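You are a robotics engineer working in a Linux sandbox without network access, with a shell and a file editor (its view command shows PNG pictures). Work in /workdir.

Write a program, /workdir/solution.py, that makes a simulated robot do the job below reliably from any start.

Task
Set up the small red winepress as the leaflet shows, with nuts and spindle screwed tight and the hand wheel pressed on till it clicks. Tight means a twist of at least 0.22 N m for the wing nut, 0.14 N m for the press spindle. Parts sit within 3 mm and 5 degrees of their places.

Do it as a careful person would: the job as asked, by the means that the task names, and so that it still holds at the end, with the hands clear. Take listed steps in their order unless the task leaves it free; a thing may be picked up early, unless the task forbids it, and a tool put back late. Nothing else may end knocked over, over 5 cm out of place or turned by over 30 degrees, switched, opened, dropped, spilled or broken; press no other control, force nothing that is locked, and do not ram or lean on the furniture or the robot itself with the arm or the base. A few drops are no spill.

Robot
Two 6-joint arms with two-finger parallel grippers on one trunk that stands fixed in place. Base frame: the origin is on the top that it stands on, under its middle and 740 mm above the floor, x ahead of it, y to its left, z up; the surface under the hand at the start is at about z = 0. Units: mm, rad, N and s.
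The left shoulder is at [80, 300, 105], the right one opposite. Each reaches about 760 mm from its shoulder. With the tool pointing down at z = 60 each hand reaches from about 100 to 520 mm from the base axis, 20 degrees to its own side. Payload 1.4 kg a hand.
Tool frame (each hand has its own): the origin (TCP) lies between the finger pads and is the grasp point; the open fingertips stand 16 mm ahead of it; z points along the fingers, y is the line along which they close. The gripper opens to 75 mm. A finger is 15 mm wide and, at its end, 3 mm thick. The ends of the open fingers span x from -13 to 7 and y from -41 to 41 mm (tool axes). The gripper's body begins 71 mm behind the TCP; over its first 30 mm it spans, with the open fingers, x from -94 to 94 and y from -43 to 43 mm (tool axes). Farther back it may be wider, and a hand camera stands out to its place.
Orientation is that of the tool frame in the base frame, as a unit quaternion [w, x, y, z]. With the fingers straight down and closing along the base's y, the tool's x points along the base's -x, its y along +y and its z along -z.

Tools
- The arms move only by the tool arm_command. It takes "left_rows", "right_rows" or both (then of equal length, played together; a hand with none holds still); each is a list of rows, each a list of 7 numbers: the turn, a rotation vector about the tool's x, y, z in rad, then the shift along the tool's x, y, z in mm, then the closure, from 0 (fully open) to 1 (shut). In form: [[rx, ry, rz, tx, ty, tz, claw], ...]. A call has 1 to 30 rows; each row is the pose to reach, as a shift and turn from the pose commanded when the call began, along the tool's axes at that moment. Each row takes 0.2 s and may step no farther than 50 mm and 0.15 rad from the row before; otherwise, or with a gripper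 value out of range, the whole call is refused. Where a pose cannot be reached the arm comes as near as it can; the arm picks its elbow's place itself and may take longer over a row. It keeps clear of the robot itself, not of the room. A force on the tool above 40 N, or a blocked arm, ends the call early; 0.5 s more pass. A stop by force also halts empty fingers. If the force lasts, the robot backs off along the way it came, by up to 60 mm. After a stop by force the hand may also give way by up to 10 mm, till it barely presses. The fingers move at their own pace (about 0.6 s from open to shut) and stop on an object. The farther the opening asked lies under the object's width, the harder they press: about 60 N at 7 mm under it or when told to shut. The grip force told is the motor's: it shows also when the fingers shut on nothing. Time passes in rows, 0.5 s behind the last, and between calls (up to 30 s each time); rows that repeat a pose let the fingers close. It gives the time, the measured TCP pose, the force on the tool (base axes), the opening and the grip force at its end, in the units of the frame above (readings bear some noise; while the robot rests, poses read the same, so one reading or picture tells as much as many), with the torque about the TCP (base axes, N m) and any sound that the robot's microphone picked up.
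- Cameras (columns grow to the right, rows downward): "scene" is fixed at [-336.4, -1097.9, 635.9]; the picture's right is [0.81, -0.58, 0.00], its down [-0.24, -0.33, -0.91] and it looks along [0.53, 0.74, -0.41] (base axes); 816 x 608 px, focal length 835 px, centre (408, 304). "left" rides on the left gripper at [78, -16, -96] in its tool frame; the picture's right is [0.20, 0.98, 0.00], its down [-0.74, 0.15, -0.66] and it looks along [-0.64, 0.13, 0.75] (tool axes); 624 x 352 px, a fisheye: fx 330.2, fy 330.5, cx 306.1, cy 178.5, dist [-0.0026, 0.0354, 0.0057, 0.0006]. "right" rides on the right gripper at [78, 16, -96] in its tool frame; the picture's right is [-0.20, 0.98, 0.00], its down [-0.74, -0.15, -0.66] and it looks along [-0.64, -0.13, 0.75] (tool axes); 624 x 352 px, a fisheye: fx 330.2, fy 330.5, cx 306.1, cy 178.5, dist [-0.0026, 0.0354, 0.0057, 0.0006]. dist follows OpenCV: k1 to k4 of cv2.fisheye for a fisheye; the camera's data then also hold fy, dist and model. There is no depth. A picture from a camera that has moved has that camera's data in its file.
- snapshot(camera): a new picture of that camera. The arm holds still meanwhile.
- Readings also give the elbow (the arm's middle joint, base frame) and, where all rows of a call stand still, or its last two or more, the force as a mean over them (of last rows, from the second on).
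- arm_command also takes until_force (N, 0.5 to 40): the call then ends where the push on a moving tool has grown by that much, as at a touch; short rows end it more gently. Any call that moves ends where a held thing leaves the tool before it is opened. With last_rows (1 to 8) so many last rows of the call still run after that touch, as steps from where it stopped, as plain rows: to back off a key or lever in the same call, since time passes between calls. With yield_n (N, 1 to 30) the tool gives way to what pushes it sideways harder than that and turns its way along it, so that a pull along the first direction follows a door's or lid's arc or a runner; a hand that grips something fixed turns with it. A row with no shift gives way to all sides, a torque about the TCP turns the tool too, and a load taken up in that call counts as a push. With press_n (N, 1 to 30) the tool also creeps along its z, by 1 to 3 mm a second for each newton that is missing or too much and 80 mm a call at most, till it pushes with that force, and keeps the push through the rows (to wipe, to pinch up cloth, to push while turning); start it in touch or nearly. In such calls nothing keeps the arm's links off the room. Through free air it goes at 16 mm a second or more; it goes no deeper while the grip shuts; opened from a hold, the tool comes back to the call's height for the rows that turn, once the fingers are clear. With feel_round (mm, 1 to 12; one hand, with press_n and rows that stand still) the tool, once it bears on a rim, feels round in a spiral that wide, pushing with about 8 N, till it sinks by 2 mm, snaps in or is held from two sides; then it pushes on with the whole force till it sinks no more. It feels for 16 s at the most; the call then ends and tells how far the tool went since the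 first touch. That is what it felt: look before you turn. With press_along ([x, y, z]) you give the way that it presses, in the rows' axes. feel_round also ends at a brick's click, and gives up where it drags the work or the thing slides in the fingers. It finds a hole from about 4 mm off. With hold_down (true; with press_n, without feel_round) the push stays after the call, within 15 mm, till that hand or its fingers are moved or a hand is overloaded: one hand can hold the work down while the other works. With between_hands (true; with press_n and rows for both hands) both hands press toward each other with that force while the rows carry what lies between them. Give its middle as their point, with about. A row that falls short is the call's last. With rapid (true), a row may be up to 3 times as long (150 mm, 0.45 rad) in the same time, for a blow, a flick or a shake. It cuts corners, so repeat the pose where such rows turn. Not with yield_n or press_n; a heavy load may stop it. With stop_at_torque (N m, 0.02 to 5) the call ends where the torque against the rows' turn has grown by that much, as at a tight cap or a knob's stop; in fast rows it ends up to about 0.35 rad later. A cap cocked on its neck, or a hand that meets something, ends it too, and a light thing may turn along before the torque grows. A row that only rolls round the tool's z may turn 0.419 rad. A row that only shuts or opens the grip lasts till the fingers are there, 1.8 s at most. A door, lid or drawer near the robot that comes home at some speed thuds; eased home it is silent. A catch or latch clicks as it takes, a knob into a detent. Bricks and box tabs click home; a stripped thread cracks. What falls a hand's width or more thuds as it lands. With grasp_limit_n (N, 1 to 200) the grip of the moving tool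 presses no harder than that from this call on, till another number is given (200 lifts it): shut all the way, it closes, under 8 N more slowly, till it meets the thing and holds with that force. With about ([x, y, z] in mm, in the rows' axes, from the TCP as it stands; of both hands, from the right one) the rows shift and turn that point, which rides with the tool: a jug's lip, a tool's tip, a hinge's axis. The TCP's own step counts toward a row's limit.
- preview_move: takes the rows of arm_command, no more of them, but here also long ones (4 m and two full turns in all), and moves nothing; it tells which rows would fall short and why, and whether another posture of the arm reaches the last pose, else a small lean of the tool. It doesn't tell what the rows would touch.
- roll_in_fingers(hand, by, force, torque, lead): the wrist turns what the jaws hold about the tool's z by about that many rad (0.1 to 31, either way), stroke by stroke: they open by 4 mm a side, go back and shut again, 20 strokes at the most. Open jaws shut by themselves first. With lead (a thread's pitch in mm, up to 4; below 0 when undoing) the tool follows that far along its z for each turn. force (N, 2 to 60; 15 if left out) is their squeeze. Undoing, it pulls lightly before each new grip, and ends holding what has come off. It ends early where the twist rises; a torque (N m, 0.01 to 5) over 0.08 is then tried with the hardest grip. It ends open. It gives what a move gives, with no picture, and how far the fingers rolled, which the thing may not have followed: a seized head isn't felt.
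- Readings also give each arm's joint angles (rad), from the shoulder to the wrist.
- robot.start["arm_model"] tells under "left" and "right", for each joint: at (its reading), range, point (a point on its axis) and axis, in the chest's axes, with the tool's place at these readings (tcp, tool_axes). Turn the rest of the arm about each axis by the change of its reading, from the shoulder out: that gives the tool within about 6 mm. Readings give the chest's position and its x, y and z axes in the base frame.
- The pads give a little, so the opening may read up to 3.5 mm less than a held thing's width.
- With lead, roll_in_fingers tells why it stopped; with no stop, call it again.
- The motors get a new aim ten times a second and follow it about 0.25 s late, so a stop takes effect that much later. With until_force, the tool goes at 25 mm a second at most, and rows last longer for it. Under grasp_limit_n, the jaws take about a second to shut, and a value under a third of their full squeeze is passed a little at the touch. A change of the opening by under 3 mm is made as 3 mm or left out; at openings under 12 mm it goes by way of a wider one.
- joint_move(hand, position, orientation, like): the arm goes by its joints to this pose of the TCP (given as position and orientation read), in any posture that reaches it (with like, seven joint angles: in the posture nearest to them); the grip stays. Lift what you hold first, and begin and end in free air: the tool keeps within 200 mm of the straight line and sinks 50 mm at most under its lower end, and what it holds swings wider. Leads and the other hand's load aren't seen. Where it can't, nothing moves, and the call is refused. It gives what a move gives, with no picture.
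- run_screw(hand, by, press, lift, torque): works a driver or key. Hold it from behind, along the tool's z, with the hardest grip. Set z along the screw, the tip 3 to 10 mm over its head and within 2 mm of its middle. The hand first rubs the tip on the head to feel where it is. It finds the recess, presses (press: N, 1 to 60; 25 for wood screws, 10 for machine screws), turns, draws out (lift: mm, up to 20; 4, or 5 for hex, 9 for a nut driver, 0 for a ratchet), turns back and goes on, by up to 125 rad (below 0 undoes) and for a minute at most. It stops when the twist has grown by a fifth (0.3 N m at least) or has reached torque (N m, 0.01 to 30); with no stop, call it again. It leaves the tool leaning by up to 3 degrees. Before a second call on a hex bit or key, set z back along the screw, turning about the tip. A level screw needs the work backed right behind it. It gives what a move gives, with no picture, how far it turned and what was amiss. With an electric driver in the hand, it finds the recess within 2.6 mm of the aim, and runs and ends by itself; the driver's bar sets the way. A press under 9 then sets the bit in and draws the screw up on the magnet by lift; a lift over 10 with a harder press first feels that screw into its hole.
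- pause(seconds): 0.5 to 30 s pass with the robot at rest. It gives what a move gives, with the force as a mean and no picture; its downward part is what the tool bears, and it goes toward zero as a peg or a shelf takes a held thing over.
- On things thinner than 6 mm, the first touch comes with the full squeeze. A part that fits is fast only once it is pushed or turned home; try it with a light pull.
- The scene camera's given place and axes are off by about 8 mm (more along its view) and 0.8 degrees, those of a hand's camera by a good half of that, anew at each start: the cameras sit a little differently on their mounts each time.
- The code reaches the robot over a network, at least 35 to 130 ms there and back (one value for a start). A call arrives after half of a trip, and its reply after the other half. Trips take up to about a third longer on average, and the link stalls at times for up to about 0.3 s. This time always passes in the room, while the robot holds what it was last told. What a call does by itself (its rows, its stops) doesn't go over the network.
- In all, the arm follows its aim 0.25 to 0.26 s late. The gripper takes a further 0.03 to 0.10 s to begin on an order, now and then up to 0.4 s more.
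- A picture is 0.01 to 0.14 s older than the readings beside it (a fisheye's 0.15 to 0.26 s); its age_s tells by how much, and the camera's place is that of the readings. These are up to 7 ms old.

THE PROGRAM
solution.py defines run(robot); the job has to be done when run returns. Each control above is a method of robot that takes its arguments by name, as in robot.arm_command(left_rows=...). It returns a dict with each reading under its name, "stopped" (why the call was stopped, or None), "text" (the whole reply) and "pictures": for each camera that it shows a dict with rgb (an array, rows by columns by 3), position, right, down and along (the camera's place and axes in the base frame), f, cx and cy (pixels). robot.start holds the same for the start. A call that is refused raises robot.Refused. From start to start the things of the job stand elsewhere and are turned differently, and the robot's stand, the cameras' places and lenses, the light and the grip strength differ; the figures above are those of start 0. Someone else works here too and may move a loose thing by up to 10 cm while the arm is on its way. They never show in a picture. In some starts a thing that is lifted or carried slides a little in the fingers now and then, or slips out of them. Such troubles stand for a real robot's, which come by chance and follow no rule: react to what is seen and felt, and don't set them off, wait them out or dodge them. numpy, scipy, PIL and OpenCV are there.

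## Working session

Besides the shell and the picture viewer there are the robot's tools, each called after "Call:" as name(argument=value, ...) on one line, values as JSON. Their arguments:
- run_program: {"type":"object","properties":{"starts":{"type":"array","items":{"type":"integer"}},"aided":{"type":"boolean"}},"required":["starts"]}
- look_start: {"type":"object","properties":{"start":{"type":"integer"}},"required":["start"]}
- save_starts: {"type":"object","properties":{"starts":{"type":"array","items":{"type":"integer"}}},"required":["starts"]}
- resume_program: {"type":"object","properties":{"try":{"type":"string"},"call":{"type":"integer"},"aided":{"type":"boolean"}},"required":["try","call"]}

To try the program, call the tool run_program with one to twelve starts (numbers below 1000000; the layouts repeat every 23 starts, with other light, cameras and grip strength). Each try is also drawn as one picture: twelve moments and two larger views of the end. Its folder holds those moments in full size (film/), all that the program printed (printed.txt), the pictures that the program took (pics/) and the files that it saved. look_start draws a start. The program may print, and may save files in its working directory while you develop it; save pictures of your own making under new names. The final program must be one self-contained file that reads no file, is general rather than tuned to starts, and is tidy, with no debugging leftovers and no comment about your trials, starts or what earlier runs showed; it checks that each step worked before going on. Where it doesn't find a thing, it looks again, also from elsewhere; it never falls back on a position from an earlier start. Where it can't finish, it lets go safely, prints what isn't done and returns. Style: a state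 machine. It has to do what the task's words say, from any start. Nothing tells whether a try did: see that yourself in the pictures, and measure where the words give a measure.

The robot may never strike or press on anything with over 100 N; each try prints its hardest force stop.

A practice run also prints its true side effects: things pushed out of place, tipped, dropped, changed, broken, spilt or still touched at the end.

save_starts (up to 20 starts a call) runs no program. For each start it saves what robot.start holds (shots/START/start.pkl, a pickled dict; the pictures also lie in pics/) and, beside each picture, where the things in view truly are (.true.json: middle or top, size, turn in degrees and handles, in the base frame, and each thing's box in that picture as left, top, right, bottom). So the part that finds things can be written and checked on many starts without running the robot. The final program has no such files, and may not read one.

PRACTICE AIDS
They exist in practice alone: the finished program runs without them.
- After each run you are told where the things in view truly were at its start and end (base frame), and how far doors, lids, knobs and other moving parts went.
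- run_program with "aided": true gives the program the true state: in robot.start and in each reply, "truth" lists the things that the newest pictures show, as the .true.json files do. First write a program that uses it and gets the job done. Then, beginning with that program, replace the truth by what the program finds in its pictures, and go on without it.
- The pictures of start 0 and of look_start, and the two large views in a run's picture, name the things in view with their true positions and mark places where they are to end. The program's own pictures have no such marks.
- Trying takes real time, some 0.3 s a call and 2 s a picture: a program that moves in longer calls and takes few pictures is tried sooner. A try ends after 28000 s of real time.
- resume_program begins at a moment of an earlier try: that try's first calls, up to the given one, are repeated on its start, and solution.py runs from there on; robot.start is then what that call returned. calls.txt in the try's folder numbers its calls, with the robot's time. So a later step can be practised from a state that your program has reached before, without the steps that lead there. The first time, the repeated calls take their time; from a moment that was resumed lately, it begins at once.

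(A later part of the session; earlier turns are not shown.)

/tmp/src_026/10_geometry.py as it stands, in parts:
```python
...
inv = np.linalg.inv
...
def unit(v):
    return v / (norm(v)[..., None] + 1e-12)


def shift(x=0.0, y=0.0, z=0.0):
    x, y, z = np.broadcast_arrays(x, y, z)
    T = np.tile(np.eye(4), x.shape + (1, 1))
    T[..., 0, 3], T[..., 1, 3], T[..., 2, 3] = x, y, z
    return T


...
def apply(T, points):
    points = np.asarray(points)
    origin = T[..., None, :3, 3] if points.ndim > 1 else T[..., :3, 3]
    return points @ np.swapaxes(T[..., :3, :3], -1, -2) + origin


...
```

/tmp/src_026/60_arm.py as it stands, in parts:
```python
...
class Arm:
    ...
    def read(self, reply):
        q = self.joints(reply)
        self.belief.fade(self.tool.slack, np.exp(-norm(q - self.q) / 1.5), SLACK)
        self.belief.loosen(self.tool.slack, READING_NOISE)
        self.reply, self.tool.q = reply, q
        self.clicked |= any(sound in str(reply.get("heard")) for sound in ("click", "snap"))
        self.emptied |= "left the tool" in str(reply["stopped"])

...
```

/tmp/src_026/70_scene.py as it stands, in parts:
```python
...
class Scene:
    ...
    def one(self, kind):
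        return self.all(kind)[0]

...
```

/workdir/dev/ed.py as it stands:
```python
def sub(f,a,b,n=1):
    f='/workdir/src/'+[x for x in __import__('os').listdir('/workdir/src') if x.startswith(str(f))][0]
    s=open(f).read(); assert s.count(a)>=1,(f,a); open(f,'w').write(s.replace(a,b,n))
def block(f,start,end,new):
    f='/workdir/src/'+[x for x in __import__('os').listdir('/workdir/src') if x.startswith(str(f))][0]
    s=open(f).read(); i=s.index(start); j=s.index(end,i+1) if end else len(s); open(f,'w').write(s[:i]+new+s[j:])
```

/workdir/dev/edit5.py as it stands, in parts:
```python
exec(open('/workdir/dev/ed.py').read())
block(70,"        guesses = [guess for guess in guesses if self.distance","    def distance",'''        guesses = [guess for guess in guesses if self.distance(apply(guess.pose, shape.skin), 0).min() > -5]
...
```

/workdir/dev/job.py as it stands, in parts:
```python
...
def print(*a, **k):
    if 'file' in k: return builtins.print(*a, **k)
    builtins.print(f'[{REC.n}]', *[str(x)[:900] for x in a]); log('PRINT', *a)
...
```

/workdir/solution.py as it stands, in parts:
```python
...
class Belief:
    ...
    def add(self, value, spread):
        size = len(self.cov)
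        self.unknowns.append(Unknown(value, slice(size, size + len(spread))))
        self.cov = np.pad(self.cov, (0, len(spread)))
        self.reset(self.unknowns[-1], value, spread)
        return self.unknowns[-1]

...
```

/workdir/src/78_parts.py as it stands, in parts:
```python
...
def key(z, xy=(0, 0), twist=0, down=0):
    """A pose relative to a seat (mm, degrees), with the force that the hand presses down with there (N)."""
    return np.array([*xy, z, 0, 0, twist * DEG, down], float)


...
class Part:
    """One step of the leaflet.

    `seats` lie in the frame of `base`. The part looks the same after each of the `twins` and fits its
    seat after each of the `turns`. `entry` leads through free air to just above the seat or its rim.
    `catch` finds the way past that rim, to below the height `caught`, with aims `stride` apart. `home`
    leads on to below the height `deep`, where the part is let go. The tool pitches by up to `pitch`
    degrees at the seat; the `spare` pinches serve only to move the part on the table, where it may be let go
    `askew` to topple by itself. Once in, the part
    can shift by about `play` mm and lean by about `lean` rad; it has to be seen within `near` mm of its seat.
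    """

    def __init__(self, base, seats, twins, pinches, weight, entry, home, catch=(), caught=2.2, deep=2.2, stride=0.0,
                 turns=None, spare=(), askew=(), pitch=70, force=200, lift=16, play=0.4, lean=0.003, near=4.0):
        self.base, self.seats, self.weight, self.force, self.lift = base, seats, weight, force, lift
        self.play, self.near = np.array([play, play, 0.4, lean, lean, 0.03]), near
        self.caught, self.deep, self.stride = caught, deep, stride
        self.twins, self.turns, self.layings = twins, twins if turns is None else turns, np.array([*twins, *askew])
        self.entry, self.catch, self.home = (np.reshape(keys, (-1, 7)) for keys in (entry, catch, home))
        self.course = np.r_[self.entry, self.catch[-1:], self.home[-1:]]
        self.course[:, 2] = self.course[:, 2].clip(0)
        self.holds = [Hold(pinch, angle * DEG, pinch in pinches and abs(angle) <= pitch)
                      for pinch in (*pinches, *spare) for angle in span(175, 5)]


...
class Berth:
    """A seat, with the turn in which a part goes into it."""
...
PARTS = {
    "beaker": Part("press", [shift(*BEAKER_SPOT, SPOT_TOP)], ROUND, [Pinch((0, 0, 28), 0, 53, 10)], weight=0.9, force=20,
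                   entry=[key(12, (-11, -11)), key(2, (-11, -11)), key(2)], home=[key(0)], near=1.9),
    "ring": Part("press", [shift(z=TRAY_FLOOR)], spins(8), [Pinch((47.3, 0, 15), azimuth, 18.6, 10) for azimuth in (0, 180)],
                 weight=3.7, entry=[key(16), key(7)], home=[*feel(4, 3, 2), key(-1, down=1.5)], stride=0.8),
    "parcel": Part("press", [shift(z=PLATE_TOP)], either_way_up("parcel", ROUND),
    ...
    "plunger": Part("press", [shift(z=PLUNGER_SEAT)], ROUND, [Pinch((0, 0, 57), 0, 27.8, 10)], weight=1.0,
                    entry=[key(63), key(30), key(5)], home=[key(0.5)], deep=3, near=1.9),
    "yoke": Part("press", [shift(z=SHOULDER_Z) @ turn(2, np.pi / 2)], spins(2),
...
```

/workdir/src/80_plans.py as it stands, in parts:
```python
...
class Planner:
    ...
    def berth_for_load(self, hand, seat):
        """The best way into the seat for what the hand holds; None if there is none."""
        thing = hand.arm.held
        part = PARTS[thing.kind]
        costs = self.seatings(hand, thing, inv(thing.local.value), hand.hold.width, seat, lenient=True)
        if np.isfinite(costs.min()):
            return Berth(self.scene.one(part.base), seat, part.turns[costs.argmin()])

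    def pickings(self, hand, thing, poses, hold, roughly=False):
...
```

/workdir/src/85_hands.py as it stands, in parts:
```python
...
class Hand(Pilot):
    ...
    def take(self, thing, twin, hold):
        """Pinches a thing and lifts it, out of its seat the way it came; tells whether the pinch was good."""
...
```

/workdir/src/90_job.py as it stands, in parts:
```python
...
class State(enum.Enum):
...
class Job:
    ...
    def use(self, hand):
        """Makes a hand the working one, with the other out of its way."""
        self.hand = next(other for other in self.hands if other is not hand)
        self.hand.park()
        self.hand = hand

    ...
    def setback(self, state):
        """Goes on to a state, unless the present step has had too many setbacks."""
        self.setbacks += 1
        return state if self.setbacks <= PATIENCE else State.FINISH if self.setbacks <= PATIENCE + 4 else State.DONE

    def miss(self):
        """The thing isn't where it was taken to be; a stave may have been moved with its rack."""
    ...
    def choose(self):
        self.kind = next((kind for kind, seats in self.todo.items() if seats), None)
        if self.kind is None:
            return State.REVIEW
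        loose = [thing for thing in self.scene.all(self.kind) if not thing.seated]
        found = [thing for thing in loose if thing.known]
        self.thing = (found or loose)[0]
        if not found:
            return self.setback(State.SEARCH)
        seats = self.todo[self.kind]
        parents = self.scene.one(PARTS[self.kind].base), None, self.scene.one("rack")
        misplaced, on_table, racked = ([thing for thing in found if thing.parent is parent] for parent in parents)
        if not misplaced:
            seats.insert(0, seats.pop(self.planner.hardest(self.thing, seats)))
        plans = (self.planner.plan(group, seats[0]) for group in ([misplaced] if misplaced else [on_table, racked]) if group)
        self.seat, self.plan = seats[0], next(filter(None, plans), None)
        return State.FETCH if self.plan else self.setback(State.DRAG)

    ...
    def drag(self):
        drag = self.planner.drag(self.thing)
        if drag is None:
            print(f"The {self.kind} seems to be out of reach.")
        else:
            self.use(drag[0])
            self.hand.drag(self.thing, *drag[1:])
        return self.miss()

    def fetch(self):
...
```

```bash
cd /workdir && python3 - <<'E'
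exec(open('/workdir/dev/ed.py').read())
sub(90,'''        self.thing = (found or loose)[0]
        if not found:
            return self.setback(State.SEARCH)
        seats = self.todo[self.kind]
        parents = self.scene.one(PARTS[self.kind].base), None, self.scene.one("rack")
        misplaced, on_table, racked = ([thing for thing in found if thing.parent is parent] for parent in parents)
        if not misplaced:
''','''        parents = self.scene.one(PARTS[self.kind].base), None, self.scene.one("rack")
        misplaced, on_table, racked = ([thing for thing in found if thing.parent is parent] for parent in parents)
        self.thing, seats = (misplaced or found or loose)[0], self.todo[self.kind]
        if not found:
            return self.setback(State.SEARCH)
        if not misplaced:
''')
sub(90,'''        drag = self.planner.drag(self.thing)
        if drag is None:
            print(f"The {self.kind} seems to be out of reach.")
        else:
            self.use(drag[0])
            self.hand.drag(self.thing, *drag[1:])
        return self.miss()
''','''        """Moves a thing that no hand can take. One that can't be moved either is looked at again."""
        drag = self.planner.drag(self.thing)
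        if drag:
            self.use(drag[0])
            self.hand.drag(self.thing, *drag[1:])
        elif self.berth and self.thing.parent is self.berth.base:
            self.thing.seated = True
            return State.CHECK
        return self.miss()
''')
sub(80,'''            return Berth(self.scene.one(part.base), seat, part.turns[costs.argmin()])
''','''            base = self.scene.one(part.base)
            away = -unit(apply(inv(base.pose), hand.arm.base)[:2])
            return Berth(base, shift(*part.overshoot * away) @ seat, part.turns[costs.argmin()])
''')
block(78,'''    `seats` lie in the frame of `base`.''','''        self.play, self.near =''','''    `seats` lie in the frame of `base`. The part looks the same after each of the `twins` and fits its seat after each
    of the `turns`. `entry` leads through free air to just above the seat or its rim. `catch` finds the way past that
    rim, to below the height `caught`, with aims `stride` apart. `home` leads on to below the height `deep`, where the
    part is let go; if it then settles toward the arm, it is aimed farther by `overshoot`. The tool pitches by up to
    `pitch` degrees at the seat. The `spare` pinches serve only to move the part on the table, where it may be let go
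    `askew` to topple by itself. Once in, the part can shift by about `play` mm and lean by about `lean` rad; it has to
    be seen within `near` mm of its seat.
    """

    def __init__(self, base, seats, twins, pinches, weight, entry, home, catch=(), caught=2.2, deep=2.2, stride=0.0,
                 turns=None, spare=(), askew=(), pitch=70, force=200, lift=16, play=0.4, lean=0.003, near=4.0, overshoot=0.0):
        self.base, self.seats, self.weight, self.force, self.lift = base, seats, weight, force, lift
''')
sub(78,"self.caught, self.deep, self.stride = caught, deep, stride","self.caught, self.deep, self.stride, self.overshoot = caught, deep, stride, overshoot")
sub(78,"home=[key(0.5)], deep=3, near=1.9)","home=[key(0.5)], deep=3, near=1.9, overshoot=1.1)")
sub(78,"key(2)], home=[key(0)], near=1.9)","key(2)], home=[key(0)], near=1.6)")
E
sed -n 50,76p src/78_parts.py; cat dev/ed.py; sed -n '/^\[19[0-9]\]/,/^\[24[0-9]\] CHOOSE/p' runs/027_start144/dev.txt | cut -c1-170 | head -60
```

```text
        self.cost = norm(np.array(pinch.point[:2])) / 70 + pinch.cost

    def fits(self, opening):
        return self.width - 3 - self.leeway < opening < self.width + self.leeway


class Part:
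    """One step of the leaflet.

    `seats` lie in the frame of `base`. The part looks the same after each of the `twins` and fits its seat after each
    of the `turns`. `entry` leads through free air to just above the seat or its rim. `catch` finds the way past that
    rim, to below the height `caught`, with aims `stride` apart. `home` leads on to below the height `deep`, where the
    part is let go; if it then settles toward the arm, it is aimed farther by `overshoot`. The tool pitches by up to
    `pitch` degrees at the seat. The `spare` pinches serve only to move the part on the table, where it may be let go
    `askew` to topple by itself. Once in, the part can shift by about `play` mm and lean by about `lean` rad; it has to
    be seen within `near` mm of its seat.
    """

    def __init__(self, base, seats, twins, pinches, weight, entry, home, catch=(), caught=2.2, deep=2.2, stride=0.0,
                 turns=None, spare=(), askew=(), pitch=70, force=200, lift=16, play=0.4, lean=0.003, near=4.0, overshoot=0.0):
        self.base, self.seats, self.weight, self.force, self.lift = base, seats, weight, force, lift
        self.play, self.near = np.array([play, play, 0.4, lean, lean, 0.03]), near
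        self.caught, self.deep, self.stride, self.overshoot = caught, deep, stride, overshoot
        self.twins, self.turns, self.layings = twins, twins if turns is None else turns, np.array([*twins, *askew])
        self.entry, self.catch, self.home = (np.reshape(keys, (-1, 7)) for keys in (entry, catch, home))
        self.course = np.r_[self.entry, self.catch[-1:], self.home[-1:]]
        self.course[:, 2] = self.course[:, 2].clip(0)
def sub(f,a,b,n=1):
    f='/workdir/src/'+[x for x in __import__('os').listdir('/workdir/src') if x.startswith(str(f))][0]
    s=open(f).read(); assert s.count(a)>=1,(f,a); open(f,'w').write(s.replace(a,b,n))
def block(f,start,end,new):
    f='/workdir/src/'+[x for x in __import__('os').listdir('/workdir/src') if x.startswith(str(f))][0]
    s=open(f).read(); i=s.index(start); j=s.index(end,i+1) if end else len(s); open(f,'w').write(s[:i]+new+s[j:])
[190]  examine stave sup 0.92 moved (0.0 -0.1 0.0 | -0.0 -0.0 -0.0) tool (0.2 0.2 -0.1 | -0.1 0.0 0.0)
[190]   lined (0.4 0.1 24.9 | 0.0 0.1 0.2) want (0.0 0.0 25.5 | 0.0 0.0 0.0) F [ 1.  -0.1  0.2]
[191]   guided (-0.3 -0.1 13.1 | -0.2 0.2 -0.0) want (0.0 0.0 16.0 | 0.0 0.0 0.0) F [ 0.1 -0.5  0. ] open 11.1
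[192]   guided (0.5 -0.7 1.2 | -0.3 -0.1 0.1) want (-0.3 -0.1 3.0 | 0.0 0.0 0.0) F [1.1 0.6 0.2] open 11.1
[192]   try_seat True [0. 0.]
[194]   let go
[194] CHECK stave t 507 real 991 cpu 154
[196]  examine stave sup 0.80 moved (0.7 -0.9 -1.9 | -1.5 0.0 -0.3) tool (-0.3 0.3 0.3 | -0.1 0.0 -0.0)
[196]   sits (-0.0 0.0 0.0 | 0.0 -0.0 0.0) ([400.0, -161.0, 101.0], -1.0, 0)
[196] ADVANCE stave t 509 real 996 cpu 155
[196] CHOOSE stave t 509 real 996 cpu 155
[196]  plan stave left cost 1.0 w 12 pitch 5 spot True seat (-33.5 33.5 0.0 | 0.0 0.0 135.0) pinch z 78 to tilt 0
[196] FETCH stave t 509 real 1011 cpu 165
[200]  examine stave sup 0.80 moved (-0.0 -0.2 -0.0 | -0.0 0.2 -0.1) tool (-0.5 0.2 -0.7 | -0.1 -0.0 -0.1)
[202]  examine stave sup 0.94 moved (-0.2 -0.0 0.0 | -0.0 0.1 0.1) tool (0.0 0.2 0.0 | -0.1 0.1 -0.1)
[207]  examine stave sup 1.02 moved (0.4 -0.4 0.2 | -0.2 -0.3 0.1) tool (-0.0 -0.6 0.3 | 0.0 0.1 0.2)
[207]   took True left open 11.1 w 12 pitch 5 grip 54.3
[207] SET_DOWN stave t 541 real 1050 cpu 170
[207] PRINT SET_DOWN: the left arm finds no free path
[207] RECOVER stave t 541 real 1052 cpu 172
[208] INSERT stave t 548 real 1062 cpu 172
[208] SET_DOWN stave t 548 real 1062 cpu 172
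[210]  examine stave sup 1.09 moved (-0.1 -0.1 0.1 | -0.1 0.1 -0.2) tool (0.1 -0.3 -1.1 | -0.1 -0.0 0.0)
[212]   guided (0.1 0.2 0.5 | 0.1 -0.0 -0.1) want (0.0 0.0 -1.0 | 0.0 0.0 0.0) F [-0.6  0.   0.2] open 11.1
[214]   let go
[216]  examine stave sup 1.00 moved (-0.1 0.1 -0.0 | -0.0 -0.0 0.0) tool (-0.4 -0.2 -0.4 | -0.1 -0.0 0.0)
[216] CHOOSE stave t 564 real 1099 cpu 176
[216]  plan stave left cost 0.5 w 26 pitch 170 spot True seat (-33.5 33.5 0.0 | 0.0 0.0 135.0) pinch z 78 to tilt 180
[216] FETCH stave t 564 real 1116 cpu 186
[219]  examine stave sup 0.79 moved (-0.2 0.1 -0.0 | -0.0 -0.0 0.2) tool (-0.6 -0.4 -0.3 | 0.1 -0.1 -0.0)
[221]  examine stave sup 0.97 moved (-0.0 -0.8 -0.0 | -0.0 -0.0 -0.2) tool (0.0 -0.2 0.6 | 0.1 0.1 0.0)
[226]  examine stave sup 0.91 moved (1.0 -0.1 -2.4 | -0.1 -0.3 0.2) tool (-0.3 -0.5 -0.0 | 0.1 -0.1 0.0)
[226]   took True left open 24.9 w 26 pitch 170 grip 54.0
[226] SET_DOWN stave t 592 real 1150 cpu 189
[228]  examine stave sup 0.94 moved (-0.2 0.1 0.1 | 0.0 0.1 -0.1) tool (-0.9 0.9 0.2 | -0.2 -0.1 -0.3)
[230]   guided (-0.9 0.0 1.6 | -0.2 0.0 -0.2) want (0.0 0.0 -1.0 | 0.0 0.0 0.0) F [ 1.1 -0.3  1.9] open 24.9
[232]   let go
[233] SEARCH stave t 611 real 1181 cpu 191
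[244]  leads stave pics 4 cpu 8 true [([154.0, 9.0, 45.0], 0)] | flat q0.83 [153.   9.  45.] t0
[244] VERIFY stave t 631 real 1215 cpu 203
[252]  leads stave pics 5 cpu 7 true [([154.0, 9.0, 45.0], 0)] | flat q0.81 [153.   9.  45.] t0
[252]  accepted stave [153.39   9.24  45.  ] z axis [0. 0. 1.]
[252] CHOOSE stave t 658 real 1257 cpu 213
[252]  plan stave right cost 1.6 w 12 pitch 30 spot False seat (-33.5 33.5 0.0 | 0.0 0.0 135.0) pinch z 78 to tilt False
[252] FETCH stave t 658 real 1264 cpu 217
[256]  examine stave sup 0.72 moved (0.0 1.8 0.0 | -0.0 0.0 -1.8) tool (1.4 -0.2 0.3 | 0.0 0.3 0.2)
[258]  examine stave sup 0.84 moved (-0.1 0.2 0.0 | -0.0 -0.0 0.2) tool (0.6 0.1 0.5 | -0.0 0.1 -0.0)
[264]  examine stave sup 0.95 moved (0.4 -2.3 0.0 | -1.0 -0.1 -0.2) tool (-0.2 0.8 0.4 | -0.2 -0.0 -0.1)
[264]   took True right open 11.1 w 12 pitch 30 grip 53.7
[264] INSERT stave t 697 real 1310 cpu 221
[266]  examine stave sup 0.89 moved (-0.1 -0.0 -0.0 | -0.1 0.1 0.0) tool (-0.1 -0.6 -0.3 | 0.1 0.0 0.3)
[268]  examine stave sup 0.93 moved (-0.1 -0.0 0.1 | -0.1 0.1 -0.0) tool (-0.3 -0.6 -0.1 | 0.1 -0.1 0.0)
[268]   lined (-0.5 0.6 25.8 | 0.2 -0.2 -0.0) want (0.0 0.0 25.5 | 0.0 0.0 0.0) F [1.  0.2 0.4]
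[269]   guided (0.9 -0.7 13.6 | -0.5 0.1 -0.3) want (0.0 0.0 16.0 | 0.0 0.0 0.0) F [ 1.3  1.  -0.3] open 11.1
[270]   guided (0.3 -0.2 1.1 | -0.1 0.2 0.1) want (0.9 -0.7 3.0 | 0.0 0.0 0.0) F [-0.3  0.6 -1.6] open 11.1
[270]   try_seat True [0. 0.]
[272]   let go
[272] CHECK stave t 725 real 1377 cpu 229
[274]  examine stave sup 0.86 moved (0.4 0.4 -1.2 | -0.6 0.4 -0.4) tool (0.7 0.6 -0.0 | -0.0 0.2 0.1)
[274]   sits (0.0 0.0 -0.0 | -0.0 0.0 -0.0) ([386.0, -194.0, 101.0], 134.0, 0)
```

```bash
cd /workdir && for s in 144 126; do grep -n "doesn't go into" runs/027_start$s/dev.txt | cut -d: -f1 | while read n; do echo "== $s line $n"; sed -n "1,${n}p" runs/027_start$s/dev.txt | tac | sed '/ plan /q' | tac | grep -E "plan|lined|guided|took" | awk 'NR<=10 || NR>=20' | sed -E 's/want \([^)]*\|[^)]*\)//' | cut -c1-130; sed -n "$((n+1)),$((n+14))p" runs/027_start$s/dev.txt | cut -c1-130; done; done
```

```text
== 144 line 260
[316]  plan stave left cost 4.7 w 26 pitch 50 spot False seat (33.5 -33.5 0.0 | 0.0 0.0 -45.0) pinch z 78 to tilt False
[327]   took True left open 25.5 w 26 pitch 50 grip 53.8
[335]   lined (-0.4 -0.4 26.0 | -0.1 -0.1 -0.1)  F [-0.2 -0.8  0.4]
[336]   guided (-0.0 0.5 19.3 | -0.2 0.3 -0.1)  F [ 0.1 -0.2  2.1] open 25.2
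[343]   lined (-1.1 0.6 24.2 | -0.1 -0.0 -0.0)  F [-0.7  1.  -0.7]
[344]   guided (-0.7 0.1 19.6 | -0.1 0.2 -0.2)  F [-1.1  1.6  1.7] open 25.2
[351]   lined (0.5 -2.9 25.6 | -0.1 0.0 0.0)  F [-0.3  0.6 -1.4]
[352]   guided (1.0 -2.4 19.4 | -0.2 0.2 -0.2)  F [ 1.4 -0.2  2.6] open 25.2
[357]   lined (1.5 2.0 26.4 | 0.0 0.0 -0.1)  F [-0.6  0.   0.2]
[358]   guided (3.9 0.9 18.4 | -0.2 -0.2 -0.1)  F [-0.1  0.3  2.3] open 25.2
[395]   guided (5.4 3.1 19.4 | 0.0 0.1 -0.2)  F [0.2 0.2 2.7] open 25.2
[400]   lined (-4.2 1.6 24.6 | -0.1 0.0 0.1)  F [ 0.4 -0.4 -0.2]
[401]   guided (-4.2 2.8 19.7 | 0.1 0.2 -0.3)  F [-0.6  0.4  2.1] open 25.2
[404] RECOVER stave t 1133 real 2149 cpu 327
[405] INSERT stave t 1135 real 2152 cpu 327
[407]  examine stave sup 0.80 moved (-0.0 -0.1 -0.0 | -0.0 -0.0 -0.0) tool (-0.5 -0.0 -0.3 | 0.0 -0.1 -0.0)
[409]  examine stave sup 0.86 moved (0.1 0.1 0.0 | 0.0 -0.0 0.0) tool (0.9 0.5 0.4 | -0.1 0.2 0.0)
[411]   lined (-0.6 -0.2 25.7 | 0.2 0.1 0.0) want (0.0 0.0 25.5 | 0.0 0.0 0.0) F [-0.2  0.1  0.3]
[412]   guided (0.1 1.3 19.7 | 0.1 0.3 -0.3) want (0.0 0.0 16.0 | 0.0 0.0 0.0) F [-0.5 -0.1  2.7] open 25.2
[412]   try_seat False [0. 0.]
[416]  examine stave sup 0.92 moved (0.0 0.0 0.0 | -0.0 0.0 0.0) tool (-0.9 1.2 -0.3 | -0.1 -0.1 -0.1)
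[417]   lined (-0.9 1.2 24.8 | -0.0 -0.1 -0.2) want (-1.2 1.1 25.5 | 0.0 0.0 0.0) F [ 0.1 -1.1 -0.5]
[418]   guided (-1.1 0.8 20.0 | 0.0 0.3 -0.1) want (-1.2 1.1 16.0 | 0.0 0.0 0.0) F [-0.2  1.2  2.3] open 25.2
[418]   try_seat False [-1.18  1.08]
[422]  examine stave sup 0.87 moved (0.0 -0.0 -0.0 | 0.0 -0.1 -0.0) tool (0.8 -2.2 0.2 | 0.3 0.1 0.2)
[423]   lined (0.1 -2.4 25.6 | 0.1 0.0 0.1) want (0.2 -2.3 25.5 | 0.0 0.0 0.0) F [-1.4  0.7 -0.5]
[424]   guided (0.8 -3.1 19.3 | -0.1 0.2 -0.1) want (0.2 -2.3 16.0 | 0.0 0.0 0.0) F [-0.6  1.8  1.8] open 25.2
== 144 line 306
[316]  plan stave left cost 4.7 w 26 pitch 50 spot False seat (33.5 -33.5 0.0 | 0.0 0.0 -45.0) pinch z 78 to tilt False
[327]   took True left open 25.5 w 26 pitch 50 grip 53.8
[335]   lined (-0.4 -0.4 26.0 | -0.1 -0.1 -0.1)  F [-0.2 -0.8  0.4]
[336]   guided (-0.0 0.5 19.3 | -0.2 0.3 -0.1)  F [ 0.1 -0.2  2.1] open 25.2
[343]   lined (-1.1 0.6 24.2 | -0.1 -0.0 -0.0)  F [-0.7  1.  -0.7]
[344]   guided (-0.7 0.1 19.6 | -0.1 0.2 -0.2)  F [-1.1  1.6  1.7] open 25.2
[351]   lined (0.5 -2.9 25.6 | -0.1 0.0 0.0)  F [-0.3  0.6 -1.4]
[352]   guided (1.0 -2.4 19.4 | -0.2 0.2 -0.2)  F [ 1.4 -0.2  2.6] open 25.2
[357]   lined (1.5 2.0 26.4 | 0.0 0.0 -0.1)  F [-0.6  0.   0.2]
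[358]   guided (3.9 0.9 18.4 | -0.2 -0.2 -0.1)  F [-0.1  0.3  2.3] open 25.2
[395]   guided (5.4 3.1 19.4 | 0.0 0.1 -0.2)  F [0.2 0.2 2.7] open 25.2
[400]   lined (-4.2 1.6 24.6 | -0.1 0.0 0.1)  F [ 0.4 -0.4 -0.2]
[401]   guided (-4.2 2.8 19.7 | 0.1 0.2 -0.3)  F [-0.6  0.4  2.1] open 25.2
[411]   lined (-0.6 -0.2 25.7 | 0.2 0.1 0.0)  F [-0.2  0.1  0.3]
[412]   guided (0.1 1.3 19.7 | 0.1 0.3 -0.3)  F [-0.5 -0.1  2.7] open 25.2
[417]   lined (-0.9 1.2 24.8 | -0.0 -0.1 -0.2)  F [ 0.1 -1.1 -0.5]
[418]   guided (-1.1 0.8 20.0 | 0.0 0.3 -0.1)  F [-0.2  1.2  2.3] open 25.2
[423]   lined (0.1 -2.4 25.6 | 0.1 0.0 0.1)  F [-1.4  0.7 -0.5]
[424]   guided (0.8 -3.1 19.3 | -0.1 0.2 -0.1)  F [-0.6  1.8  1.8] open 25.2
[429]   lined (1.6 2.2 26.1 | 0.1 -0.0 -0.1)  F [ 0.7 -0.3  0.3]
[430]   guided (3.6 -0.3 17.7 | -0.5 -0.2 0.3)  F [-1.1  1.1  1.3] open 25.2
[431]   guided (2.3 -0.3 17.8 | 0.1 1.3 0.2)  F [-1.6  1.2  5.1] open 24.9
[438]   lined (-3.1 -0.1 25.5 | 0.1 0.0 -0.1)  F [ 0.5  0.7 -0.2]
[439]   guided (-3.9 -0.2 20.3 | 0.0 0.5 -0.0)  F [0.  0.  1.6] open 24.9
[447]   lined (2.8 -1.4 26.2 | -0.1 -0.1 -0.1)  F [-1.   1.1 -1.2]
[448]   guided (3.7 -0.1 18.0 | 0.3 0.0 -0.2)  F [-0.1  0.5  1.9] open 24.9
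[449]   guided (2.9 0.7 17.8 | 0.3 1.2 -0.1)  F [-1.6  1.8  5.2] open 24.9
[455]   lined (-1.6 3.8 25.6 | -0.1 0.1 -0.0)  F [-1.1  0.  -0.2]
[456]   guided (1.5 4.1 19.3 | -0.1 -0.1 -0.1)  F [ 1.4 -1.   3. ] open 24.9
[461]   lined (-1.4 -4.0 25.7 | 0.0 0.0 0.0)  F [ 0.6 -0.3 -0.7]
[462]   guided (-1.8 -3.5 19.5 | 0.0 0.3 -0.1)  F [ 0.5 -0.1  2. ] open 24.9
[470]   lined (5.4 2.2 25.9 | -0.1 -0.1 -0.2)  F [-0.2  0.3 -0.5]
[471]   guided (5.6 0.7 19.0 | -0.0 0.0 0.0)  F [-0.4  0.   3. ] open 24.9
[476]   lined (-4.1 1.6 26.0 | -0.2 -0.0 -0.1)  F [-1.4  2.  -1.1]
[477]   guided (-3.8 1.1 19.6 | 0.0 0.1 0.1)  F [-0.4 -0.2  2.8] open 24.9
[480] RECOVER stave t 1374 real 2558 cpu 374
[481] SET_DOWN stave t 1376 real 2560 cpu 374
[483]  examine stave sup 0.95 moved (0.0 -0.0 0.0 | -0.1 0.0 0.1) tool (-0.4 1.8 0.2 | -0.3 -0.2 -0.2)
[485]   guided (0.4 1.4 -0.8 | 0.1 -0.1 0.1) want (0.0 0.0 -1.0 | 0.0 0.0 0.0) F [ 0.5  0.9 -0.3] open 24.9
[487]   let go
[489]  examine stave sup 0.68 moved (-0.5 -1.2 -0.0 | 0.0 0.0 1.1) tool (0.2 -0.5 0.2 | 0.2 0.0 0.0)
[489] CHOOSE stave t 1391 real 2583 cpu 378
[489]  plan stave right cost 1.6 w 12 pitch 30 spot False seat (33.5 -33.5 0.0 | 0.0 0.0 -45.0) pinch z 78 to tilt False
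[489] FETCH stave t 1391 real 2585 cpu 380
[493]  examine stave sup 0.89 moved (1.2 0.6 0.0 | 0.0 -0.1 -4.9) tool (0.9 -0.3 0.3 | 0.0 0.2 0.0)
[495]  examine stave sup 0.81 moved (0.1 -0.2 -0.0 | 0.0 -0.1 -0.3) tool (-0.3 0.1 -0.2 | -0.1 -0.1 0.1)
[500]  examine stave sup 0.96 moved (-0.5 -1.1 0.3 | -0.5 0.3 0.1) tool (0.5 -0.1 0.2 | 0.0 0.1 -0.1)
[500]   took True right open 11.1 w 12 pitch 30 grip 54.0
[500] INSERT stave t 1415 real 2610 cpu 383
== 126 line 375
[197]  plan stave right cost 1.5 w 12 pitch 30 spot False seat (-33.5 33.5 0.0 | 0.0 0.0 135.0) pinch z 78 to tilt False
[208]   took True right open 11.2 w 12 pitch 30 grip 59.3
[214]   lined (0.2 -0.4 24.7 | -0.2 0.0 0.0)  F [-1.   0.4 -0.8]
[215]   guided (0.1 0.9 20.8 | 0.6 -0.2 -0.1)  F [ 0.7 -1.1  3.5] open 10.9
[223]   lined (-0.8 0.7 24.9 | -0.3 -0.0 -0.1)  F [ 1.   0.2 -0.5]
[224]   guided (-1.2 1.7 20.4 | 0.5 -0.1 -0.0)  F [-0.6 -0.2  3.9] open 10.9
[229]   lined (0.4 -2.5 25.2 | -0.1 -0.1 0.1)  F [-0.1 -0.9  0. ]
[230]   guided (-0.1 -2.4 21.1 | 0.5 0.0 -0.2)  F [-0.5  0.   4.1] open 10.9
[235]   lined (1.8 2.5 24.6 | 0.1 0.0 -0.1)  F [-0.8 -0.7 -1.4]
[236]   guided (0.6 2.4 20.4 | 0.5 -0.2 0.2)  F [0.8 0.3 3.7] open 10.9
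[269]   guided (2.8 1.4 21.1 | 0.6 -0.1 -0.1)  F [-0.8  0.2  2.6] open 10.9
[274]   lined (-3.9 1.9 26.3 | -0.0 -0.1 -0.1)  F [ 0.6 -0.1  0.7]
[275]   guided (-4.4 2.5 20.7 | 0.5 0.1 0.0)  F [0.1 0.  4.2] open 10.9
[278] RECOVER stave t 754 real 1458 cpu 196
[279]    reply {'head pan, tilt': [-0.26, 0.916]}
[279] SET_DOWN stave t 756 real 1461 cpu 196
[280]    reply {'head pan, tilt': [-0.26, 0.916]}
[281]  examine stave sup 0.91 moved (-0.1 -0.1 0.0 | -0.1 0.0 -0.0) tool (-1.0 1.1 -0.5 | -0.1 -0.1 -0.1)
[282]    reply {'head pan, tilt': [-0.26, 0.916]}
[283]    reply {'head pan, tilt': [-0.26, 0.916]}
[283]   guided (-0.2 0.3 0.4 | 0.3 0.1 -0.3) want (0.0 0.0 -1.0 | 0.0 0.0 0.0) F [-0.1 -0.5  0.7] open 10.9
[284]    reply {'head pan, tilt': [-0.26, 0.916]}
[285]    reply {'head pan, tilt': [-0.26, 0.916]}
[285]   let go
[286]    reply {'head pan, tilt': [-0.26, 0.916]}
[287]  examine stave sup 0.94 moved (0.2 1.0 -0.0 | -0.0 0.0 0.1) tool (-0.5 -0.4 0.1 | 0.1 0.0 -0.2)
[287] CHOOSE stave t 772 real 1490 cpu 201
```

```bash
cd /workdir && grep -E "plan stave|PRINT|try_seat True|accepted|took" runs/027_start126/dev.txt | sed -n '/plan stave/,$p' | head -42 | cut -c1-140; echo; for r in runs/027_*; do echo -n "$(basename $r): "; awk '/ plan stave/{w=$9; p=$11} /INSERT stave/{n=0} /try_seat/{n++} /CHECK stave/{printf "%s/%s:%d ",w,p,n}' $r/dev.txt; echo; done
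```

```text
[134]  plan stave right cost 1.3 w 26 pitch 30 spot False seat (-33.5 -33.5 0.0 | -0.0 -0.0 -135.0) pinch z 78 to tilt False
[144]   took True right open 25.1 w 26 pitch 30 grip 59.6
[154]   try_seat True [0. 0.]
[158]  plan stave right cost 2.4 w 12 pitch 40 spot False seat (-47.4 0.0 0.0 | 0.0 0.0 180.0) pinch z 78 to tilt False
[168]   took True right open 11.2 w 12 pitch 40 grip 58.5
[174]   try_seat True [0. 0.]
[178]  plan stave left cost 0.6 w 12 pitch 20 spot True seat (-33.5 33.5 0.0 | 0.0 0.0 135.0) pinch z 78 to tilt 0
[189]   took True left open 10.9 w 12 pitch 20 grip 58.9
[197]  plan stave right cost 1.5 w 12 pitch 30 spot False seat (-33.5 33.5 0.0 | 0.0 0.0 135.0) pinch z 78 to tilt False
[208]   took True right open 11.2 w 12 pitch 30 grip 59.3
[278] PRINT INSERT: the stave doesn't go into its seat
[287]  plan stave right cost 2.7 w 12 pitch 10 spot False seat (-33.5 33.5 0.0 | 0.0 0.0 135.0) pinch z 78 to tilt False
[297]   took True right open 11.2 w 12 pitch 10 grip 58.8
[304]   try_seat True [0. 0.]
[308]  plan stave right cost 2.8 w 12 pitch 55 spot False seat (0.0 47.4 0.0 | 0.0 0.0 90.0) pinch z 78 to tilt False
[318]   took True right open 10.9 w 12 pitch 55 grip 58.6
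[324]   try_seat True [0. 0.]
[328]  plan stave left cost 2.3 w 12 pitch 45 spot False seat (-0.0 -47.4 0.0 | -0.0 -0.0 -90.0) pinch z 78 to tilt False
[339]   took True left open 10.9 w 12 pitch 45 grip 59.0
[349]   try_seat True [0. 0.]
[353]  plan stave left cost 4.7 w 26 pitch 50 spot False seat (33.5 -33.5 0.0 | 0.0 0.0 -45.0) pinch z 78 to tilt False
[364]   took True left open 25.4 w 26 pitch 50 grip 59.1
[412]   try_seat True [ 3.02 -1.92]
[416]  plan stave left cost 2.3 w 12 pitch 35 spot False seat (47.4 0.0 0.0 | 0.0 0.0 0.0) pinch z 78 to tilt False
[427]   took True left open 10.9 w 12 pitch 35 grip 58.9
[442]   try_seat True [-1.18  1.08]
[446]  plan stave left cost 2.7 w 12 pitch 40 spot False seat (33.5 33.5 0.0 | 0.0 0.0 45.0) pinch z 78 to tilt False
[456]   took True left open 10.9 w 12 pitch 40 grip 58.9
[466]   try_seat True [0. 0.]
[480]   took True left open 14.5 w 15 pitch 35 grip 59.2
[490]   try_seat True [0. 0.]
[505]   took True right open 26.7 w 27.8 pitch 30 grip 59.1
[514]   try_seat True [0. 0.]
[529]   took True right open 27.7 w 27.8 pitch -25 grip 60.1
[537]   try_seat True [0. 0.]
[552]   took True right open 36.6 w 37.6 pitch -50 grip 59.2
[559]   try_seat True [0. 0.]
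[715] PRINT STOPPED 715 arm_command stopped in row 16 (right hand): the torque grew by the amount asked; the commanded pose is now the measu
[741]   took True right open 36.6 w 37.6 pitch -55 grip 59.3
[747]   try_seat True [0. 0.]
[903] PRINT STOPPED 903 arm_command stopped in row 19 (right hand): the torque grew by the amount asked; the commanded pose is now the measu
[912] PRINT STOPPED 912 arm_command stopped in row 3 (right hand): the torque grew by the amount asked; the commanded pose is now the measur

027_start125: pitch/spot:1 pitch/spot:1 pitch/spot:1 pitch/spot:2 pitch/spot:1 pitch/spot:2 pitch/spot:1 pitch/spot:1 
027_start126: pitch/spot:1 pitch/spot:1 pitch/spot:1 pitch/spot:1 pitch/spot:1 pitch/spot:6 pitch/spot:2 pitch/spot:1 
027_start131: pitch/spot:1 pitch/spot:1 pitch/spot:1 pitch/spot:1 pitch/spot:2 pitch/spot:1 pitch/spot:1 pitch/spot:1 
027_start132: pitch/spot:2 pitch/spot:1 pitch/spot:1 pitch/spot:1 pitch/spot:1 pitch/spot:1 pitch/spot:1 pitch/spot:1 
027_start133: pitch/spot:1 pitch/spot:1 pitch/spot:2 pitch/spot:1 pitch/spot:2 pitch/spot:7 pitch/spot:1 pitch/spot:1 
027_start135: pitch/spot:1 pitch/spot:1 pitch/spot:3 pitch/spot:1 pitch/spot:1 pitch/spot:1 pitch/spot:1 pitch/spot:5 
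027_start137: pitch/spot:1 pitch/spot:1 pitch/spot:1 pitch/spot:1 pitch/spot:1 pitch/spot:1 pitch/spot:1 pitch/spot:3 
027_start140: 
027_start143: pitch/spot:2 pitch/spot:1 pitch/spot:1 pitch/spot:1 pitch/spot:1 pitch/spot:1 pitch/spot:1 pitch/spot:1 
027_start144: pitch/spot:1 pitch/spot:1 pitch/spot:1 pitch/spot:1 pitch/spot:1 pitch/spot:1 pitch/spot:1 pitch/spot:6 
```

```bash
cd /workdir && for r in runs/027_*; do echo -n "$(basename $r): "; awk '/turn rows/{t2=t1; t1=t; t=$8} /ADVANCE (nut|spindle)/{printf "%s %s,%s,%s | ",$3,t2,t1,t}' $r/dev.txt; grep -h -o -E "heard[^}]*" $r/dev.txt | sort | uniq -c | tr '\n' ' ' | cut -c1-150; echo; done
```

```text
027_start125: nut 0.21,0.38,0.48 | nut 0.33,0.32,0.46 | spindle 0.07,0.11,0.60 |       1 heard': 'snap' 

027_start126: nut 0.34,0.35,0.47 | nut 0.03,0.37,0.39 | spindle 0.21,0.34,0.66 |       1 heard': 'snap' 

027_start131: nut 0.36,0.32,0.35 | nut 0.48,0.37,0.38 | spindle 0.25,0.26,0.53 |       1 heard': 'snap' 

027_start132: nut 0.25,0.31,0.48 | nut 0.18,0.32,0.46 | spindle 0.19,0.37,0.61 |       1 heard': 'snap' 

027_start133: nut 0.25,0.30,0.38 | nut 0.24,0.28,0.37 | spindle 0.19,0.42,0.65 |       1 heard': 'snap' 

027_start135: nut 0.21,0.31,0.44 | nut 0.30,0.32,0.40 | spindle 0.25,0.22,0.57 |       1 heard': 'snap' 

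027_start137: nut 0.33,0.36,0.42 | nut 0.26,0.29,0.41 | spindle 0.07,0.40,0.69 |       1 heard': 'snap' 

027_start140: 
027_start143: nut 0.24,0.30,0.37 | nut 0.31,0.36,0.45 | spindle 0.18,0.23,0.33 |       1 heard': 'snap' 

027_start144: nut 0.23,0.29,0.37 | nut 0.20,0.29,0.39 | spindle 0.23,0.13,0.66 |       1 heard': 'snap' 
```

```bash
cd /workdir && ./build.sh && awk 'length>125{c++} length>130{print FILENAME":"FNR": "length} END{print c" over 125"}' src/*.py; awk 'length>120{c++} END{print c" over 120"}' src/*.py; python3 -c "import pyflakes" 2>&1; python3 - <<'E'
import ast,re,collections
s=open('/workdir/solution.py').read(); t=ast.parse(s)
names=collections.Counter(re.findall(r'[A-Za-z_]\w*',s))
defs=set()
for n in ast.walk(t):
    if isinstance(n,(ast.FunctionDef,ast.ClassDef)): defs.add(n.name)
    elif isinstance(n,ast.Name) and isinstance(n.ctx,ast.Store): defs.add(n.id)
    elif isinstance(n,ast.Attribute) and isinstance(n.ctx,ast.Store): defs.add(n.attr)
    elif isinstance(n,ast.alias): defs.add(n.asname or n.name)
    elif isinstance(n,ast.arg): defs.add(n.arg)
print([d for d in defs if names[d]<2])
loads={n.attr for n in ast.walk(t) if isinstance(n,ast.Attribute) and isinstance(n.ctx,ast.Load)}
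print('attrs never loaded',{n.attr for n in ast.walk(t) if isinstance(n,ast.Attribute) and isinstance(n.ctx,ast.Store)}-loads)
for f in ast.walk(t):
    if isinstance(f,ast.FunctionDef):
        st={n.id for n in ast.walk(f) if isinstance(n,ast.Name) and isinstance(n.ctx,ast.Store)}|{a.arg for a in f.args.args}
        ld={n.id for n in ast.walk(f) if isinstance(n,ast.Name) and isinstance(n.ctx,ast.Load)}
        u=st-ld-{'_','self'}
        if u: print(f.name,u)
E
cat src/10_geometry.py | head -60
```

```text
2995 solution.py
src/50_search.py:287: 132
src/85_hands.py:136: 131
8 over 125
31 over 120
Traceback (most recent call last):
  File "<string>", line 1, in <module>
    import pyflakes
ModuleNotFoundError: No module named 'pyflakes'
[]
attrs never loaded set()
import enum
import functools
import itertools
import types
import typing

import cv2
import numpy as np
from scipy.sparse.csgraph import dijkstra
from scipy.spatial.transform import Rotation

# ---------------------------------------------------------------------------
# Rigid motions (4 x 4 matrices in mm; most functions also take stacks of them)
# ---------------------------------------------------------------------------

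UP = np.array([0.0, 0.0, 1.0])
DEG = np.pi / 180
inv = np.linalg.inv


def norm(v):
    return np.linalg.norm(v, axis=-1)


def unit(v):
    return v / (norm(v)[..., None] + 1e-12)


def shift(x=0.0, y=0.0, z=0.0):
    x, y, z = np.broadcast_arrays(x, y, z)
    T = np.tile(np.eye(4), x.shape + (1, 1))
    T[..., 0, 3], T[..., 1, 3], T[..., 2, 3] = x, y, z
    return T


def turn(axis, angle):
    angle = np.asarray(angle, float)
    i, j = (axis + 1) % 3, (axis + 2) % 3
    T = np.tile(np.eye(4), angle.shape + (1, 1))
    T[..., i, i] = T[..., j, j] = np.cos(angle)
    T[..., j, i], T[..., i, j] = np.sin(angle), -np.sin(angle)
    return T


def motion(v):
    """The motion of a six-vector: shift, then rotation vector."""
    v = np.asarray(v, float)
    T = shift(v[..., 0], v[..., 1], v[..., 2])
    R = Rotation.from_rotvec(np.array(v[..., 3:]).reshape(-1, 3)).as_matrix()
    T[..., :3, :3] = R.reshape(v.shape[:-1] + (3, 3))
    return T


def six_vector(T):
    w = Rotation.from_matrix(T[..., :3, :3].reshape(-1, 3, 3)).as_rotvec()
    return np.concatenate([T[..., :3, 3], w.reshape(T.shape[:-2] + (3,))], -1)


def apply(T, points):
    points = np.asarray(points)
```

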